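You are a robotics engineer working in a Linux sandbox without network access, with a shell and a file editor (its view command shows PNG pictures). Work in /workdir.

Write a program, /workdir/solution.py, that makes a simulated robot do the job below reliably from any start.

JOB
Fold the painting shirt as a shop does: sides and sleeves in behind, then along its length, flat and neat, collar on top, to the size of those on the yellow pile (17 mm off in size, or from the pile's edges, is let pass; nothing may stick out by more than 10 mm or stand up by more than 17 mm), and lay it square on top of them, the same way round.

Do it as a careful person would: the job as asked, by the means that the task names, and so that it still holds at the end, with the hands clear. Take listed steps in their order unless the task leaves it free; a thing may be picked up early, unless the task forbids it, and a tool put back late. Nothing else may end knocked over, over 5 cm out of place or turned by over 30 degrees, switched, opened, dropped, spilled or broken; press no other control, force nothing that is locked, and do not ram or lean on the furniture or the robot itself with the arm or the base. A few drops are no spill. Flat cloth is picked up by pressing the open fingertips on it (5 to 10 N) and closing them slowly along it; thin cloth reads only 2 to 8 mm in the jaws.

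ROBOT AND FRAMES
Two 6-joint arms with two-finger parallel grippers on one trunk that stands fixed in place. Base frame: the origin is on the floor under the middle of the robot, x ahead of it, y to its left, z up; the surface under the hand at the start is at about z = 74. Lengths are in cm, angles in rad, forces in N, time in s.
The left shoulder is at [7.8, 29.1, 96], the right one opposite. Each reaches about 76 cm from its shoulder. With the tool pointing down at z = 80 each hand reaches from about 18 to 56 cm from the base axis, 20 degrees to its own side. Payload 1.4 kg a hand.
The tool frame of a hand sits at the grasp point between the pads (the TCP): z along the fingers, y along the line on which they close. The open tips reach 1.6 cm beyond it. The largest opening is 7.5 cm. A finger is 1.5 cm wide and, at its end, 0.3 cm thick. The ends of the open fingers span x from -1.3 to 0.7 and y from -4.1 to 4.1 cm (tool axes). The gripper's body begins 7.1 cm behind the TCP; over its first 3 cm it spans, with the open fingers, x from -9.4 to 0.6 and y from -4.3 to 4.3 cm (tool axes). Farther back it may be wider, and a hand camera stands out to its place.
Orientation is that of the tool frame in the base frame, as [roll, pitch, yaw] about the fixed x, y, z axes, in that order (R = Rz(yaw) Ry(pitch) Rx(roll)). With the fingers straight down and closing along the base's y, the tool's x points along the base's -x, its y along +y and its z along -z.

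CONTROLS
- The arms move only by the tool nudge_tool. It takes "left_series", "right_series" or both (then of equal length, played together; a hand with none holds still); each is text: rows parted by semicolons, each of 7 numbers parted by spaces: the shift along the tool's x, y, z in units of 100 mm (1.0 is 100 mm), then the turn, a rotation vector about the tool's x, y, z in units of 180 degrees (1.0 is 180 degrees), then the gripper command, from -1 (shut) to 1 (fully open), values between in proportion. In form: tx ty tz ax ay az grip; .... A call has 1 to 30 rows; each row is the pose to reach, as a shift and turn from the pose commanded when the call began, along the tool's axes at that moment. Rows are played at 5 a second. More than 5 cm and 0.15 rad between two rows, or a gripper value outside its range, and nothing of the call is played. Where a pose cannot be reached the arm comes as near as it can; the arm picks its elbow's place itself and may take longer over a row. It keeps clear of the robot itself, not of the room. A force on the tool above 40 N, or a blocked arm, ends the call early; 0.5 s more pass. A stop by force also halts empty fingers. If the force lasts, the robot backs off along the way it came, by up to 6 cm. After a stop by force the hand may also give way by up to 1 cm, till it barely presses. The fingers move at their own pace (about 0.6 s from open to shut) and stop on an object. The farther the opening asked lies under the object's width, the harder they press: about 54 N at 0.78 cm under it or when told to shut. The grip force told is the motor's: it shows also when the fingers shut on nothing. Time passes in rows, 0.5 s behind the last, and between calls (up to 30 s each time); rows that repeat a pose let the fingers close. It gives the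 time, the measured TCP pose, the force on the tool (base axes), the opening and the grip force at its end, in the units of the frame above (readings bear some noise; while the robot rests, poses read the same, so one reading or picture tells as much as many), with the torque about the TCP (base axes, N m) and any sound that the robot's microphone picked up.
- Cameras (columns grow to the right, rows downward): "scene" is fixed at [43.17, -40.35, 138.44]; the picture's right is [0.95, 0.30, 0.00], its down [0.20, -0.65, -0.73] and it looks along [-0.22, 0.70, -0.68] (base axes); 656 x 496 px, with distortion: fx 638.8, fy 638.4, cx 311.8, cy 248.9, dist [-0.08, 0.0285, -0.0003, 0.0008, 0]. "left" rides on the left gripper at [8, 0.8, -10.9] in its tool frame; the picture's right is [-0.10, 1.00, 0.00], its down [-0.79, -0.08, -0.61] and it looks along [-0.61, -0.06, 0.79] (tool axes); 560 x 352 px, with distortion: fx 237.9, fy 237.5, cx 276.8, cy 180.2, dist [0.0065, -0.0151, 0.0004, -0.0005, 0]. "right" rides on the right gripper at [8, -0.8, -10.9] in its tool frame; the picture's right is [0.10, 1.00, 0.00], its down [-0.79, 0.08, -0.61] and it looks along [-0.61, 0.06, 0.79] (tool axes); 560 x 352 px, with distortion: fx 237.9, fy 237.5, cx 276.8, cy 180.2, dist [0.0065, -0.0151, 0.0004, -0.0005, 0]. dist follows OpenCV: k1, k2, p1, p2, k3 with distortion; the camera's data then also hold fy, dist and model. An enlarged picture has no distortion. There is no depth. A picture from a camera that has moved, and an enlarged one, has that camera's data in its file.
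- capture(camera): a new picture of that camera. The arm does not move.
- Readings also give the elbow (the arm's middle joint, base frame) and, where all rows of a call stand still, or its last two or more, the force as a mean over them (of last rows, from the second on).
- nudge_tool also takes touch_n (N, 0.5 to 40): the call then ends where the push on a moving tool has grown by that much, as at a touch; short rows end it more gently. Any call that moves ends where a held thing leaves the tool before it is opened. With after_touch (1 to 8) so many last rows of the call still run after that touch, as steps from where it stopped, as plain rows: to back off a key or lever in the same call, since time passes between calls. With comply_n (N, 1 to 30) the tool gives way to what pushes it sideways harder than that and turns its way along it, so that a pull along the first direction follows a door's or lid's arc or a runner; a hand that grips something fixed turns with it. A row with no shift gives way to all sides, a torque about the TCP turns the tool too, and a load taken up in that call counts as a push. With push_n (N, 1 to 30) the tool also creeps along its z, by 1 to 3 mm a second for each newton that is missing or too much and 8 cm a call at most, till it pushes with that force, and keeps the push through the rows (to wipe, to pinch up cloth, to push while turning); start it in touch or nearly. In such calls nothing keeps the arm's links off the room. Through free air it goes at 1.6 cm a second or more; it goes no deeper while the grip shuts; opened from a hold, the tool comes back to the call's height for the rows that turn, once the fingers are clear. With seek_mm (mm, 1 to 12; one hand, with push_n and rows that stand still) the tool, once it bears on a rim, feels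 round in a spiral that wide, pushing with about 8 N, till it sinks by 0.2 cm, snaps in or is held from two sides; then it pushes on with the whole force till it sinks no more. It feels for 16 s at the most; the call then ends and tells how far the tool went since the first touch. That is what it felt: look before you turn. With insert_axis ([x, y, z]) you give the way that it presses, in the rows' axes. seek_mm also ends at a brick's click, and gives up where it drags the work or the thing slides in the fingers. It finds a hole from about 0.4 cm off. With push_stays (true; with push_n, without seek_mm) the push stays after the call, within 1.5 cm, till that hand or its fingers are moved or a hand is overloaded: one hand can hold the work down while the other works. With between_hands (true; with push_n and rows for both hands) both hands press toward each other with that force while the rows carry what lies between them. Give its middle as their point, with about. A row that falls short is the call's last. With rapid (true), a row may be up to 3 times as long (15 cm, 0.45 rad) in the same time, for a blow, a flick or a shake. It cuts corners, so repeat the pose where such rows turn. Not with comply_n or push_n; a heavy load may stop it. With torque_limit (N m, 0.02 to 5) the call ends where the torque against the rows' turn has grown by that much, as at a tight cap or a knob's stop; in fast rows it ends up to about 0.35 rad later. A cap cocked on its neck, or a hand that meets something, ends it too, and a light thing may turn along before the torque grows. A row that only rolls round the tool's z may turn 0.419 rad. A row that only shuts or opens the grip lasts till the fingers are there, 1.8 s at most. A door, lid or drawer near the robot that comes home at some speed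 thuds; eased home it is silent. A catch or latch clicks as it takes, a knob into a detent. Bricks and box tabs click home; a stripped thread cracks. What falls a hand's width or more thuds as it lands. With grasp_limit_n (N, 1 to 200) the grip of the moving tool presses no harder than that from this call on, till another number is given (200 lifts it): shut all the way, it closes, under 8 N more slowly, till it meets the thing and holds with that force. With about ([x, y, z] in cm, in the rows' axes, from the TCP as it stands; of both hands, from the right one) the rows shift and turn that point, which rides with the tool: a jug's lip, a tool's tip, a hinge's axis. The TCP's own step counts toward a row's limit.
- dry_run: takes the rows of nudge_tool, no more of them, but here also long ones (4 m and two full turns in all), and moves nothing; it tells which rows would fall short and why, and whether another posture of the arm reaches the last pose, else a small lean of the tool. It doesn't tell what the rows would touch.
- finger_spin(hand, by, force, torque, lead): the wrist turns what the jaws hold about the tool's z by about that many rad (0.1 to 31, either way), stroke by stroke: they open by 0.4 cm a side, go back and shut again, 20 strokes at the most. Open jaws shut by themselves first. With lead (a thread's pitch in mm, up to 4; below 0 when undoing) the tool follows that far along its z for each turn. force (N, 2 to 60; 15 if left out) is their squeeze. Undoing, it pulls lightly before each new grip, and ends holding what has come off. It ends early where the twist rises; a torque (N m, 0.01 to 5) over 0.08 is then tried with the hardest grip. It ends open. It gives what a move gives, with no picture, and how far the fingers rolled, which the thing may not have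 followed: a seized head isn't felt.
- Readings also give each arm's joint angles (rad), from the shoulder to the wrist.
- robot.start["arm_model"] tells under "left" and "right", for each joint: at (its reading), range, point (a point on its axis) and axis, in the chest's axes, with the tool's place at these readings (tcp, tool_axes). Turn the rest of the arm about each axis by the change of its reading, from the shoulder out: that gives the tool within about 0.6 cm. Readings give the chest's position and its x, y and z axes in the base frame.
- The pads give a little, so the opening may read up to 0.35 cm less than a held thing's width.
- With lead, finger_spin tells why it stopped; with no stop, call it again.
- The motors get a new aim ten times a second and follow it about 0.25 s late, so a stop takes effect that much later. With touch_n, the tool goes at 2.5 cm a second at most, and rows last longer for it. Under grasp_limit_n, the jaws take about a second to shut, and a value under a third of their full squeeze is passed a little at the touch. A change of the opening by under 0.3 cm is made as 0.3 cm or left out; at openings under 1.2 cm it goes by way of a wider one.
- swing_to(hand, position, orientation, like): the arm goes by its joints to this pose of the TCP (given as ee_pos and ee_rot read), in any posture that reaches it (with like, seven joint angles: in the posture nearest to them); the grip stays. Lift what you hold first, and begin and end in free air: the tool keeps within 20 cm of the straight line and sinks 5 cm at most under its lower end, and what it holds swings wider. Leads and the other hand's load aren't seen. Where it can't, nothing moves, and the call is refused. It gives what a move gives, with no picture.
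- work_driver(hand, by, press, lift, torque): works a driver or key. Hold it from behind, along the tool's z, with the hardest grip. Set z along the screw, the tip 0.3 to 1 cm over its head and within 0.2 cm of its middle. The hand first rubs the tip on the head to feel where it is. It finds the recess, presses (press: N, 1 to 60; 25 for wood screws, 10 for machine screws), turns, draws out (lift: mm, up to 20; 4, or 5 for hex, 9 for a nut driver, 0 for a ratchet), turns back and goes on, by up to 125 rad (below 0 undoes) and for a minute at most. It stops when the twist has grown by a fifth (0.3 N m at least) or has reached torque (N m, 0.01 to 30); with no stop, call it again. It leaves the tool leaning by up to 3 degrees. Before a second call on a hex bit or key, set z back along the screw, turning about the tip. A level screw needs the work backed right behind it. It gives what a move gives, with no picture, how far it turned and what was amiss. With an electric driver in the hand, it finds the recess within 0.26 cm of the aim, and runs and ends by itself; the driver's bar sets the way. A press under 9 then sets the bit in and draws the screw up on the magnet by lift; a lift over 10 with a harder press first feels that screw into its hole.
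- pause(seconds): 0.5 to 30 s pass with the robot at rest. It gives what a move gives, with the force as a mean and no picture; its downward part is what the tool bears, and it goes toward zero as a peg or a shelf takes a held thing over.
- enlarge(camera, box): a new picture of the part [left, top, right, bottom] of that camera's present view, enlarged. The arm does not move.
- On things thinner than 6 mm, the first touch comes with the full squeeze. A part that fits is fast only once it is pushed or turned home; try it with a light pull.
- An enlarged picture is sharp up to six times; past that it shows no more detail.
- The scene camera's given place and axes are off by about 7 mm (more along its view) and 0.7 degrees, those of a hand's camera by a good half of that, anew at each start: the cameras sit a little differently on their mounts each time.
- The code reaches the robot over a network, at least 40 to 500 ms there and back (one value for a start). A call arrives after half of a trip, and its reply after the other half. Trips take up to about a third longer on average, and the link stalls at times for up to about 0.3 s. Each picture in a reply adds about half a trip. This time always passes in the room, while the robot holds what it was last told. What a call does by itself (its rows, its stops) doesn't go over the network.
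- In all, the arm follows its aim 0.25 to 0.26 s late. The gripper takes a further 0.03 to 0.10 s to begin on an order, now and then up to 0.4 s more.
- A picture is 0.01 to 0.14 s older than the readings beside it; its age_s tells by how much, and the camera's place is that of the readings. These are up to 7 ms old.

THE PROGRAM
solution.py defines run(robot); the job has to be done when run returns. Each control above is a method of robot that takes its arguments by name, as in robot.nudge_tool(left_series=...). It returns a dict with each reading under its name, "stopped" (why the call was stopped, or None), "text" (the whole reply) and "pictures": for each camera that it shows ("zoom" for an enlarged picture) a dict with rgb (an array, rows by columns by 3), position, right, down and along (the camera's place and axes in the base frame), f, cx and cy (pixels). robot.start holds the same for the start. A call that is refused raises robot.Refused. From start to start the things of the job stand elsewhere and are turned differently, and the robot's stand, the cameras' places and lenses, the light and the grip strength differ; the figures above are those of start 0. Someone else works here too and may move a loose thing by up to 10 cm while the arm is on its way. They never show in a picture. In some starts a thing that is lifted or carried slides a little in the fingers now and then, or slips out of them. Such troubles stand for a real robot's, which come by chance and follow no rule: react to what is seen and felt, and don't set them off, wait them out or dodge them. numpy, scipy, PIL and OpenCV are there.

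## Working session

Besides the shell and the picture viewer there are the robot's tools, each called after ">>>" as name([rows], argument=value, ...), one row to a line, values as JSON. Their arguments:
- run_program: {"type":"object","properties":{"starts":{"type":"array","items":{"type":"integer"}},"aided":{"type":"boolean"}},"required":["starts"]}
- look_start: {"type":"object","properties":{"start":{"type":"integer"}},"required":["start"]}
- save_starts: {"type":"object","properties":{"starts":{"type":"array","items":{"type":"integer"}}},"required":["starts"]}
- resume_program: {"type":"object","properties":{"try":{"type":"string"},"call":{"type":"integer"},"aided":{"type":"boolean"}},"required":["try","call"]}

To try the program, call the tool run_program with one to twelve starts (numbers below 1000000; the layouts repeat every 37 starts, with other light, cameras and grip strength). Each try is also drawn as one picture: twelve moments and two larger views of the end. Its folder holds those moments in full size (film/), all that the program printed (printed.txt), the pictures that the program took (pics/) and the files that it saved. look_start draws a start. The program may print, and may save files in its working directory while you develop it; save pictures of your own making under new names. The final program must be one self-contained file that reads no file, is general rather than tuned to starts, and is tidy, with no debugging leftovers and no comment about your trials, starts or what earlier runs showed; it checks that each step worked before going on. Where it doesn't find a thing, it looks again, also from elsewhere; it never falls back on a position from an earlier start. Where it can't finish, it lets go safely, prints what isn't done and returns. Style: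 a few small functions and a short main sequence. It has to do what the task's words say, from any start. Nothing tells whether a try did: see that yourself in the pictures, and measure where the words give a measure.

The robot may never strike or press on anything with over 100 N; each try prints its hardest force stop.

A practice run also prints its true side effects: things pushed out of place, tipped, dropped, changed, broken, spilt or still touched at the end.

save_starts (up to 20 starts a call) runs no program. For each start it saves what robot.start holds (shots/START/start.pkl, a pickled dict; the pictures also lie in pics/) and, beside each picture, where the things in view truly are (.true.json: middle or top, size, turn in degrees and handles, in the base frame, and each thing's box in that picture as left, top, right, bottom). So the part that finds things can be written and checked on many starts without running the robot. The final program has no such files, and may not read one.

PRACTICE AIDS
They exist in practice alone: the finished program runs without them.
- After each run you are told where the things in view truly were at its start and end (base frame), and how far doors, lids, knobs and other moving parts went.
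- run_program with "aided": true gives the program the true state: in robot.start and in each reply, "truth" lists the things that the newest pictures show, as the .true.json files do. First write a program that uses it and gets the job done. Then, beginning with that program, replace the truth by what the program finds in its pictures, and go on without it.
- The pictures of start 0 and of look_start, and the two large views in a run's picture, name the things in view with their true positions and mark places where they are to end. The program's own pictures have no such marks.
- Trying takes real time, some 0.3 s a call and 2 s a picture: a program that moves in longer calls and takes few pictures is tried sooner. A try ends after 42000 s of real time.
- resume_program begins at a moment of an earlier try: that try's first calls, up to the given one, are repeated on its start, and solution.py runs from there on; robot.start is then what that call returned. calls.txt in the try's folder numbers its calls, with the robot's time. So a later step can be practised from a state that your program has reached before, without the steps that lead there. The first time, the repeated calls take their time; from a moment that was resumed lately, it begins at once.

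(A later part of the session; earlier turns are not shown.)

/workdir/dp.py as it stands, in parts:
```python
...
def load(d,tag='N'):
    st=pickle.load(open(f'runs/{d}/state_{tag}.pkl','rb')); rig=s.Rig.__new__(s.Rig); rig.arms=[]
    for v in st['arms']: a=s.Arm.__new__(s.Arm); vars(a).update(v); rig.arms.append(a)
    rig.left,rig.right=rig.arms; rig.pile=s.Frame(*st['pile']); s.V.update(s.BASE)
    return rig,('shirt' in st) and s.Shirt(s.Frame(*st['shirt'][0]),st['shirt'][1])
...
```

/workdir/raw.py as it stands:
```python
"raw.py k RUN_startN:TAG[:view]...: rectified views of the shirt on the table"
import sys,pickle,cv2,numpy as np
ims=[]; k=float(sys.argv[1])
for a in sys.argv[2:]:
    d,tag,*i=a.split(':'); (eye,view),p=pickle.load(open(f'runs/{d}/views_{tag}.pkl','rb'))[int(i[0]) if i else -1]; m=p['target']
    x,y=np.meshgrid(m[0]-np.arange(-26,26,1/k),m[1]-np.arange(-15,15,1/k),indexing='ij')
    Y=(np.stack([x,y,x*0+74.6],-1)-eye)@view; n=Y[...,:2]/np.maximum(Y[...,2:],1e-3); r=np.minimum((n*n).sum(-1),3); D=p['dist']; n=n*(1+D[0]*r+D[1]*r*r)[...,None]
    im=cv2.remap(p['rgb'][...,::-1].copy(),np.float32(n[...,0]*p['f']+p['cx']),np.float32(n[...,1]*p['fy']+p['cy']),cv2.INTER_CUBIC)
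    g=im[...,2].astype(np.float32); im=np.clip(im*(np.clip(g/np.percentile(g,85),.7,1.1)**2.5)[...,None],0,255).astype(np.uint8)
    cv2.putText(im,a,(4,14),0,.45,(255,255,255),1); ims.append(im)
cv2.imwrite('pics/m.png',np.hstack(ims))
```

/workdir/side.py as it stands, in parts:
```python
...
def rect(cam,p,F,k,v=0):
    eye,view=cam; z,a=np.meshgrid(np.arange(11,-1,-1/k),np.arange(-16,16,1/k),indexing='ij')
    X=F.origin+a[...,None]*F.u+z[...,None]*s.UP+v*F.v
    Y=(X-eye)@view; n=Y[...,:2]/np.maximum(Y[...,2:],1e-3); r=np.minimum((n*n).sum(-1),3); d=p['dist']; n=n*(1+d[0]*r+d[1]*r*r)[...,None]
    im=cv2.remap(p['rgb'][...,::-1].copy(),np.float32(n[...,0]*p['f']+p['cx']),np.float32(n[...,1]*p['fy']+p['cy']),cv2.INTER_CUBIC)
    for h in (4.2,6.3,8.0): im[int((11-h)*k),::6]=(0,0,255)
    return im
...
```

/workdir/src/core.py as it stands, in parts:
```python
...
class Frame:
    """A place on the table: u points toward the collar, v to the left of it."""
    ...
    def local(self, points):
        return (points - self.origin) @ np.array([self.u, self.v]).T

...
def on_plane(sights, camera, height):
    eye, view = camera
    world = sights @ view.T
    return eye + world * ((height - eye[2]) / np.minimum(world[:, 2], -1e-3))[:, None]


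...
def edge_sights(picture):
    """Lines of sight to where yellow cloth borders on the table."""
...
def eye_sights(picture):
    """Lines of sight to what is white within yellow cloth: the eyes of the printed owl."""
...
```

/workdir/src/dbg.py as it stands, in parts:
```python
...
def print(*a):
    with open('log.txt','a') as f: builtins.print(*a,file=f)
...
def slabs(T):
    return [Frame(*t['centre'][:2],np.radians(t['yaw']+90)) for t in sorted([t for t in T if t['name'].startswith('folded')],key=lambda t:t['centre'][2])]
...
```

View /workdir/pics/C.png

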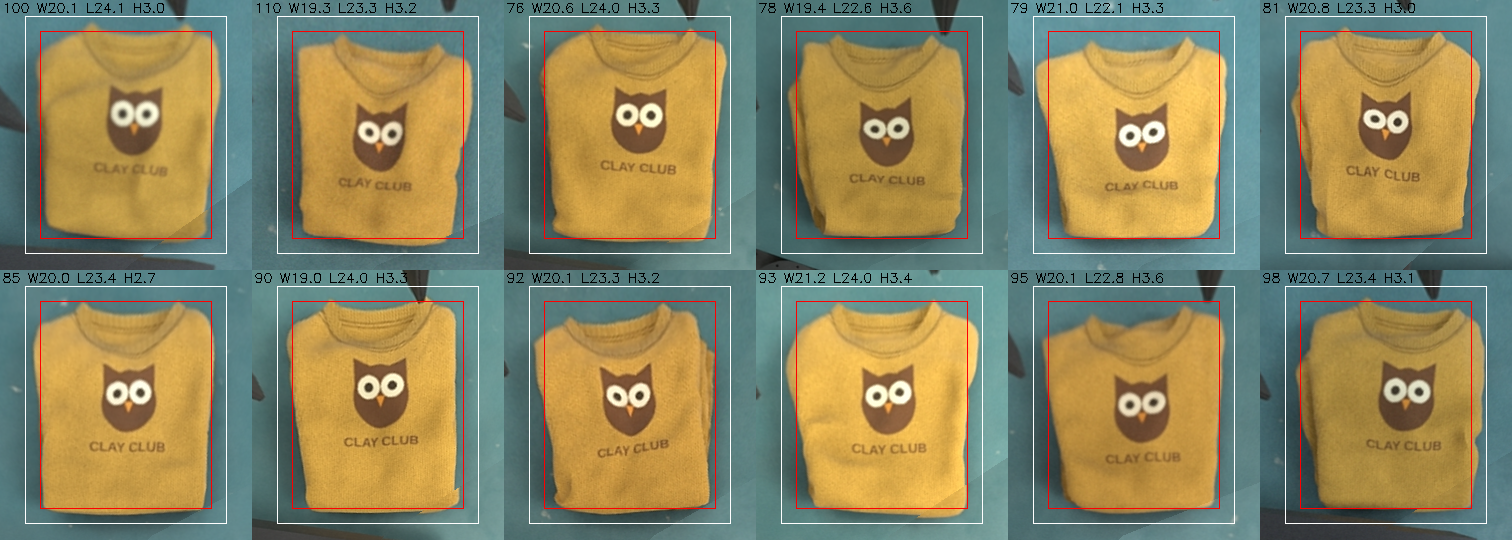

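View /workdir/pics/S.png

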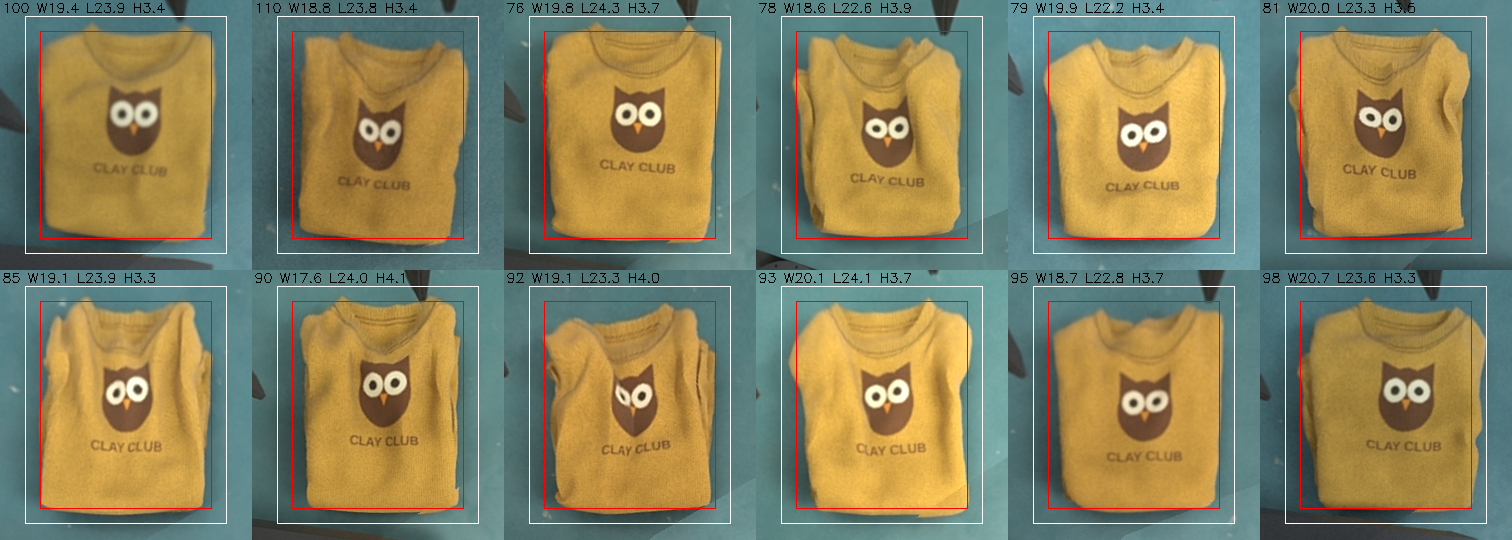

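View /workdir/pics/B.png

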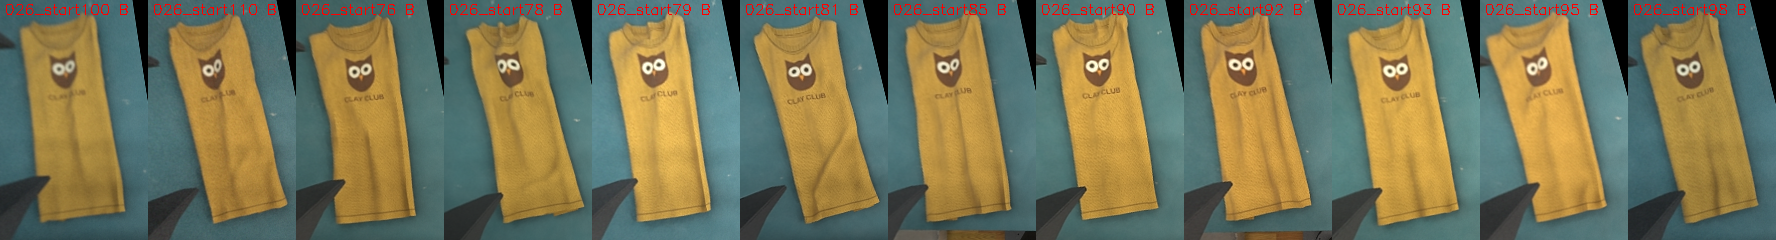

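```bash
cd /workdir; export OMP_NUM_THREADS=1; python - <<'E'
import pickle,cv2,numpy as np
ims=[pickle.load(open(f'runs/026_start{n}/views_L.pkl','rb'))[0][1]['rgb'][...,::-1] for n in (98,92,85)]
cv2.imwrite('pics/m.png',np.hstack(ims))
E
grep -h "pile eyes" runs/026_*/log.txt | tr '\n' ' '; for d in runs/026_*; do echo ${d##*start} $(grep -E "^pile N" $d/log.txt | tail -1) $(grep -E "^B corners" $d/log.txt | cut -c10-); done
```

```text
pile eyes [ 0.5 -0.4] pile eyes [-0.  -0.1] pile eyes [ 0.6 -0.3] pile eyes [ 0.6 -0.6] pile eyes [ 0.4 -0.3] pile eyes [ 0.1 -0.3] pile eyes [ 0.5 -0.2] pile eyes [ 1.2 -0.6] pile eyes [ 1.  -0.6] pile eyes [ 0.5 -0.4] pile eyes [ 0.6 -1. ] pile eyes [ 0.1 -0.5] 100 pile N (29.7 -35.8 4) miss 0.13 err (0.1 0.0 1) lower (1.3 0.5 0) [[-0.0, 5.8], [0.0, -1.4], [33.3, 4.8], [33.3, -7.2], [42.4, -0.3]] top 76.4
110 pile N (39.7 -31.3 19) miss 0.17 err (-0.6 0.1 2) lower (1.3 0.3 0) [[1.5, 0.2], [0.1, -2.1], [33.9, 5.5], [34.9, -2.0], [42.7, -1.0]] top 76.9
76 pile N (29.9 -34.7 9) miss 0.17 err (-1.2 -0.2 1) lower (1.3 0.7 0) [[1.8, 5.2], [1.6, 1.1], [35.7, 6.0], [36.3, -4.9], [43.7, 0.2]] top 76.7
78 pile N (34.6 -23.0 19) miss 0.12 err (-1.0 0.4 2) lower (1.2 0.3 1) [[1.4, 1.5], [0.2, -3.1], [30.8, 4.1], [35.5, -3.0], [43.0, -0.7]] top 77.2
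79 pile N (41.7 -30.5 18) miss 0.12 err (-0.4 0.1 0) lower (1.2 0.4 0) [[0.3, 1.8], [0.9, -0.7], [34.0, 4.2], [33.9, -4.2], [42.1, 0.0]] top 76.5
81 [[1.9, -1.0], [0.9, -4.5], [35.7, 5.2], [36.4, -5.1], [43.0, -0.5]] top 76.4
85 pile N (47.1 -19.9 17) miss 0.22 err (0.7 -0.8 1) lower (1.1 -1.2 -2) [[-1.1, 5.3], [-0.6, -2.1], [32.8, 4.9], [32.4, -4.5], [41.9, 0.5]] top 76.4
90 pile N (29.6 -29.3 7) miss 0.09 err (-1.6 -0.5 0) lower (1.2 0.7 0) [[1.9, 2.1], [1.6, 0.9], [35.2, 5.0], [35.5, -5.1], [43.5, -0.3]] top 76.6
92 pile N (45.4 -24.3 14) miss 0.25 err (0.3 0.3 2) lower (1.3 -0.8 -2) [[-0.4, 3.4], [0.6, -4.5], [32.1, 4.3], [31.9, -5.6], [42.2, -0.4]] top 77.0
93 pile N (36.5 -29.4 8) miss 0.11 err (-0.1 -0.0 2) lower (1.4 0.7 1) [[0.7, 5.3], [1.1, 0.1], [34.8, 3.9], [34.3, -6.2], [42.7, 0.6]] top 76.4
95 pile N (38.7 -30.9 20) miss 0.11 err (0.1 -0.6 1) lower (1.0 0.3 -1) [[-0.1, 1.3], [0.2, 1.1], [34.3, 5.2], [35.3, -5.1], [41.5, -0.3]] top 76.6
98 pile N (28.8 -35.2 7) miss 0.18 err (-0.5 -0.3 1) lower (1.4 0.7 -1) [[-0.4, 3.7], [0.9, 1.3], [34.5, 4.8], [33.3, -5.6], [42.1, 0.3]] top 76.4
```

View /workdir/pics/m.png

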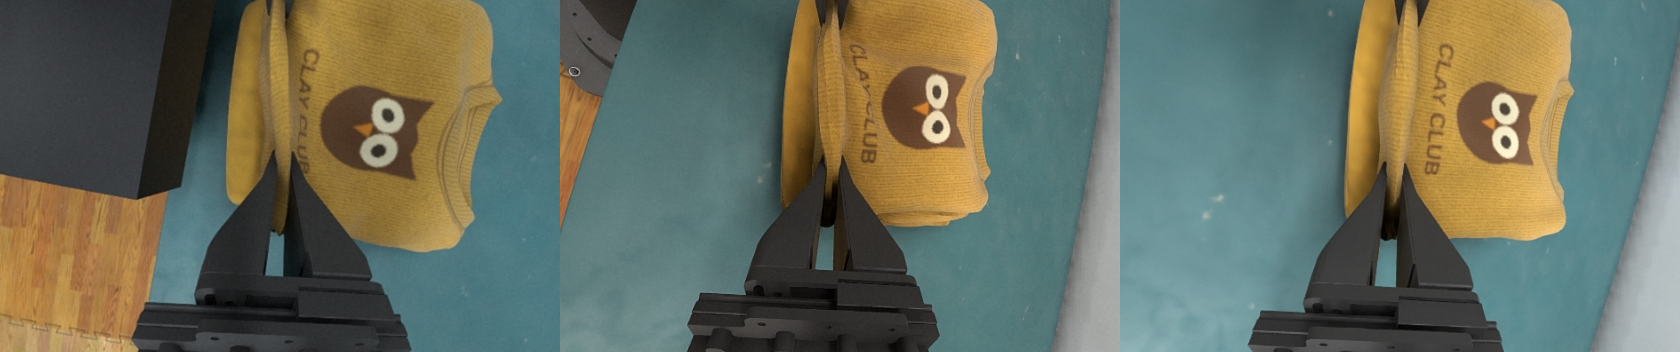

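```bash
cd /workdir; export OMP_NUM_THREADS=1; cat > lv.py <<'E'
import sys,glob,pickle,cv2,numpy as np, solution as s, fin
R=[]; ims=[]
for f in sorted(glob.glob(f'runs/{sys.argv[1]}_*/views_L.pkl')):
    d=f.rsplit('/',1)[0]; st=pickle.load(open(d+'/state_N.pkl','rb')); F=s.Frame(*st['pile']); fo=st['shirt'][1]; o=[]
    for tag in 'LE':
        Vs=pickle.load(open(d+f'/views_{tag}.pkl','rb'))
        e=F.local(np.concatenate([s.on_plane(s.eye_sights(p),c,80.2) for c,p in Vs])); e=e[np.linalg.norm(e,axis=1)<6]
        P=F.local(np.concatenate([s.on_plane(s.edge_sights(p),c,79.2) for c,p in Vs])); P=P[abs(P).max(1)<15]; Q=P[(P[:,0]>2)&(P[:,0]<8)]
        l,r=Q[Q[:,1]>5,1],Q[Q[:,1]<-5,1]; l=np.percentile(l,80) if len(l)>5 else np.nan; r=np.percentile(r,20)
        w=np.linalg.eigh(np.cov(e.T))[1][:,1] if len(e)>9 else [0,1]
        o+=[*e.mean(0),np.degrees(np.arctan(-w[0]/w[1])),l,r,P[:,0].max()]
        if tag=='L':
            im=fin.rect(*Vs[0],F,79.3,7,15); cv2.rectangle(im,(int(4.55*7),int(3.55*7)),(int(23.45*7),int(26.45*7)),(0,0,255)); ims.append(im)
    t=[t for t in Vs[0][1]['truth'] if t['name']=='painting shirt'][0]; G=s.slabs(Vs[0][1]['truth'])[-1]; c=G.local(np.array(t['corners'])); 
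    o+=[(fo[-1][1]-fo[1][1])/2,c[c[:,0]>0,1].mean(),c[c[:,0]<0,1].mean(),G.local(np.array(t['centre']))[1]]
    print('%3s'%d.split('start')[1],' '.join('%5.1f'%x for x in o)); R.append(o)
print('    L: eye a,b,angle, left right top | E: same | eye offset, top mid, fold mid, centre'); print('   ',' '.join('%5.1f'%x for x in np.nanmean(R,0))); print('   ',' '.join('%5.1f'%x for x in np.nanstd(R,0)))
cv2.imwrite('pics/m.png',np.vstack([np.hstack(ims[:6]),np.hstack(ims[6:12])]))
E
python lv.py 026
```

```text
100   1.9  -0.8   3.3   nan -10.6  11.5   1.9  -0.9  -0.3  10.0 -10.4  12.4   0.2   0.3   0.4   0.1
110  -1.1   1.0  27.2  11.2  -9.4  11.7  -0.1   0.1  -2.7   9.5 -10.4  11.2   0.5   0.2   0.3  -0.0
 76   1.7  -1.0   0.2   nan -10.5  11.6   1.8  -1.0  -0.6  10.1 -10.4  12.2  -0.1  -0.8  -0.0   0.2
 78  -0.5  -0.2   5.0  10.8  -8.9  12.0   0.2  -0.4   1.8  10.6  -9.1  11.1  -0.3   0.7  -0.6   0.4
 79  -0.9  -0.7  19.3   nan -10.4  11.1  -0.3  -0.6   8.2  10.9 -10.1  10.8  -0.6   0.8  -0.0   0.1
 81   0.5   0.0  -0.6  10.2 -10.1  10.6   1.2  -0.1  -5.8  10.5 -10.2  12.4   0.4  -0.2  -0.4   0.1
 85   0.4  -0.7  15.3  10.8 -10.8  12.2   0.8  -0.2   3.6  10.3  -9.8  11.5  -0.0   0.7  -0.1   0.0
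 90   1.7  -0.5  10.2   nan  -9.0  11.2   1.6  -0.5   5.9  10.0  -9.0  12.0  -0.3   1.0  -0.7   0.2
 92  -0.2   0.3   5.0  10.7  -9.2   9.0   0.5   0.2   2.5  10.6  -9.2  11.3  -0.9   2.1  -0.8   0.4
 93  -0.1  -1.0  16.4  10.0 -10.7  10.0   0.6  -0.7   9.2  10.7 -10.5  11.6  -0.2  -0.2  -1.0   0.0
 95  -0.7  -0.4   6.8   9.7  -9.9  11.0  -0.2  -0.7   5.9  10.1  -9.9  11.2  -0.6   0.5  -1.3  -0.1
 98   0.3  -1.8  -7.7   8.9 -10.8  10.3   1.1  -2.1  -1.8  10.1 -10.8  11.9  -0.2  -1.2  -1.4  -0.7
    L: eye a,b,angle, left right top | E: same | eye offset, top mid, fold mid, centre
      0.2  -0.5   8.4  10.3 -10.0  11.0   0.8  -0.6   2.2  10.3 -10.0  11.6  -0.1   0.3  -0.5   0.1
      1.0   0.7   9.3   0.7   0.7   0.9   0.7   0.6   4.4   0.4   0.6   0.5   0.4   0.8   0.6   0.3
```

View /workdir/pics/m.png

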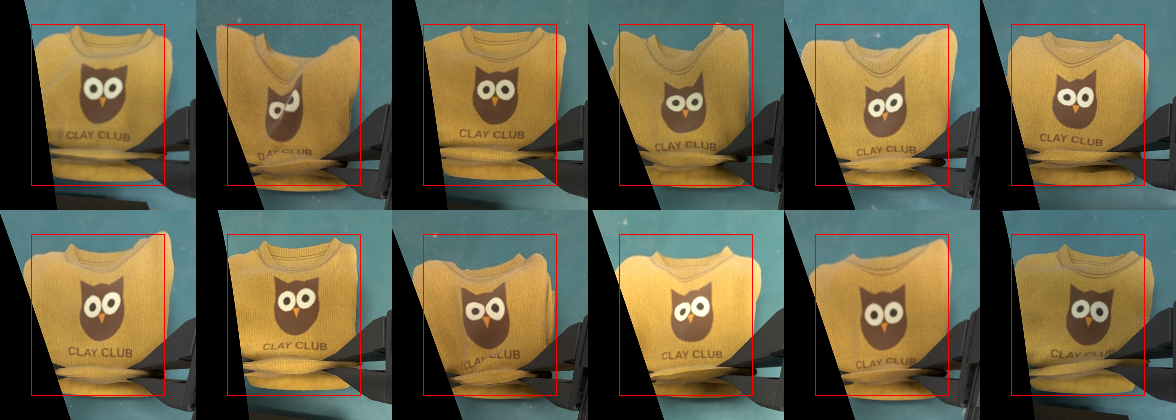

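```bash
cd /workdir; export OMP_NUM_THREADS=1; python raw.py 7 026_start92:A 026_start92:B 026_start78:A 026_start78:B 026_start110:A 026_start110:B 026_start85:A 026_start85:B; for n in 92 78 110 85; do echo $n; grep -E "^(plan|press|shut|held|folds|[AB] corners)" runs/026_start$n/log.txt | head -13 | cut -c1-130 | grep -v "^plan 2 0.0"; done
```

```text
92
plan 2 1.5 1.9 23 1.9 gap 2.6
press left 8.00 0.0 13.0 right 8.00 -0.3 12.4
shut 78.3 left 0.50 [-0.4  0.1 -0.1] right 0.31 [-0.1 -0.3 -0.3]
held [(0.31, [-0.1, -0.1, 0.1]), (0.31, [0.6, -0.0, 0.1])]
folds [25.7 14.4] 8.9 [1] [9.1 8.7] eyes [32.8 -0. ] [-0.9 -0.4  0.2  4.6]
A corners [[0.7, 4.2], [-0.1, -17.1], [34.3, -26.0], [32.7, -4.4], [42.8, -0.9]] top 76.6
plan 2 1.3 1.8 10 1.4 gap 2.2
press left 8.00 0.0 14.9 right 8.00 -0.1 13.3
shut 120.3 left 0.48 [-0.1  0.1 -0.1] right 0.50 [-0.2 -0.  -0.1]
held [(0.31, [0.0, 0.1, 0.3]), (0.31, [0.2, 0.2, 0.1])]
folds [27.1 12.2] 7.7 [1, -1] [ 8.1  7.9 10.8  6.2] eyes [32.9  0. ] [-1.7 -0.4  0.2  4.7]
B corners [[-0.4, 3.4], [0.6, -4.5], [32.1, 4.3], [31.9, -5.6], [42.2, -0.4]] top 77.0
78
plan 2 1.4 1.9 6 1.5 gap 3.3
press left 8.00 0.0 11.6 right 8.00 -0.1 5.7
shut 77.0 left 0.29 [ 0.3 -0.  -0.1] right 0.33 [-0.2 -0.3 -0.1]
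held [(0.26, [-0.2, 0.1, 0.4]), (0.32, [0.1, 0.1, 0.1])]
folds [25.3  4.7] 11.2 [-1] [9.  8.5] eyes [32.6  0.1] [-1.4 -0.2  0.1  6.2]
A corners [[0.8, 16.0], [0.8, -2.7], [31.0, 1.9], [35.7, 24.2], [43.0, -0.7]] top 76.1
plan 2 1.3 1.5 23 1.5 gap 3.5
press left 8.00 -0.0 14.7 right 8.00 -0.1 4.9
press left 1.30 0.4 4.0 right 11.10 -0.2 10.7
press left 5.30 0.2 9.8 right 8.40 -0.1 5.3
press left 3.50 0.3 8.4 right 11.10 -0.2 9.1
shut 124.6 left 0.33 [0.3 0.  0.2] right 0.30 [-0.2 -0.4 -0.2]
held [(0.33, [-0.2, -0.1, -0.2]), (0.29, [0.2, 0.0, -0.0])]
110
plan 2 1.5 2.0 23 2.0 gap 2.3
press left 8.00 0.1 1.5 right 8.00 -0.6 10.8
press left 14.50 -0.1 9.1 right 5.20 0.3 6.0
shut 71.8 left 0.51 [-0.3  0.4 -0.1] right 0.25 [ 0.1  0.  -0.1]
held [(0.47, [0.4, 0.0, -0.0]), (0.25, [-0.4, -0.0, -0.4])]
folds [24.8 -7. ] 11.5 [-1] [7.7 9. ] eyes [32.6  0.1] [-0.9 -0.2  0.2  6. ]
A corners [[0.2, 16.3], [0.7, -1.4], [35.4, 4.8], [34.9, 24.7], [42.9, -0.5]] top 76.3
plan 1 1.2 1.8 9 1.2 gap 3.8
press left 8.00 -0.3 13.3 right 8.00 0.0 6.2
shut 110.5 left 0.49 [-0.2  0.1 -0.2] right 0.51 [-0.1 -0.   0.1]
held [(0.49, [0.0, -0.1, 0.1]), (0.32, [0.5, 0.1, -0.0])]
folds [24.8 -5. ] 15.2 [-1, 1] [7.4 8.6 8.7 7.5] eyes [32.6 -0. ] [-1.4 -0.2  0.1  5.6]
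B corners [[1.5, 0.2], [0.1, -2.1], [33.9, 5.5], [34.9, -2.0], [42.7, -1.0]] top 76.9
85
plan 1 1.7 2.0 21 1.8 gap 2.2
press left 8.00 -0.3 9.3 right 8.00 -0.1 10.8
shut 78.8 left 0.33 [-0.5  0.1 -0.4] right 0.29 [ 0.  -0.2 -0.1]
held [(0.33, [-0.3, -0.3, -0.1]), (0.26, [0.4, -0.1, 0.1])]
folds [21.4 13.5] 8.6 [1] [8.7 8.9] eyes [32.9 -0.1] [-0.8 -0.3  0.1  4.5]
A corners [[-0.7, 3.7], [-0.5, -16.2], [34.3, -24.5], [32.4, -3.8], [42.4, 0.6]] top 76.1
plan 2 1.1 1.8 9 1.1 gap 4.3
press left 8.00 -0.1 12.1 right 8.00 -0.0 3.4
press left 3.90 0.2 6.3 right 12.60 -0.3 9.1
shut 124.2 left 0.26 [-0.2  0.1  0.2] right 0.31 [-0.1 -0.3 -0.2]
held [(0.24, [-0.1, -0.1, 0.2]), (0.31, [0.2, 0.1, -0.1])]
folds [22.6 10.1] 8.6 [1, -1] [9.7 8.1 9.  8. ] eyes [32.8 -0. ] [-1.5 -0.3  0.1  4.3]
B corners [[-1.1, 5.3], [-0.6, -2.1], [32.8, 4.9], [32.4, -4.5], [41.9, 0.5]] top 76.4
```

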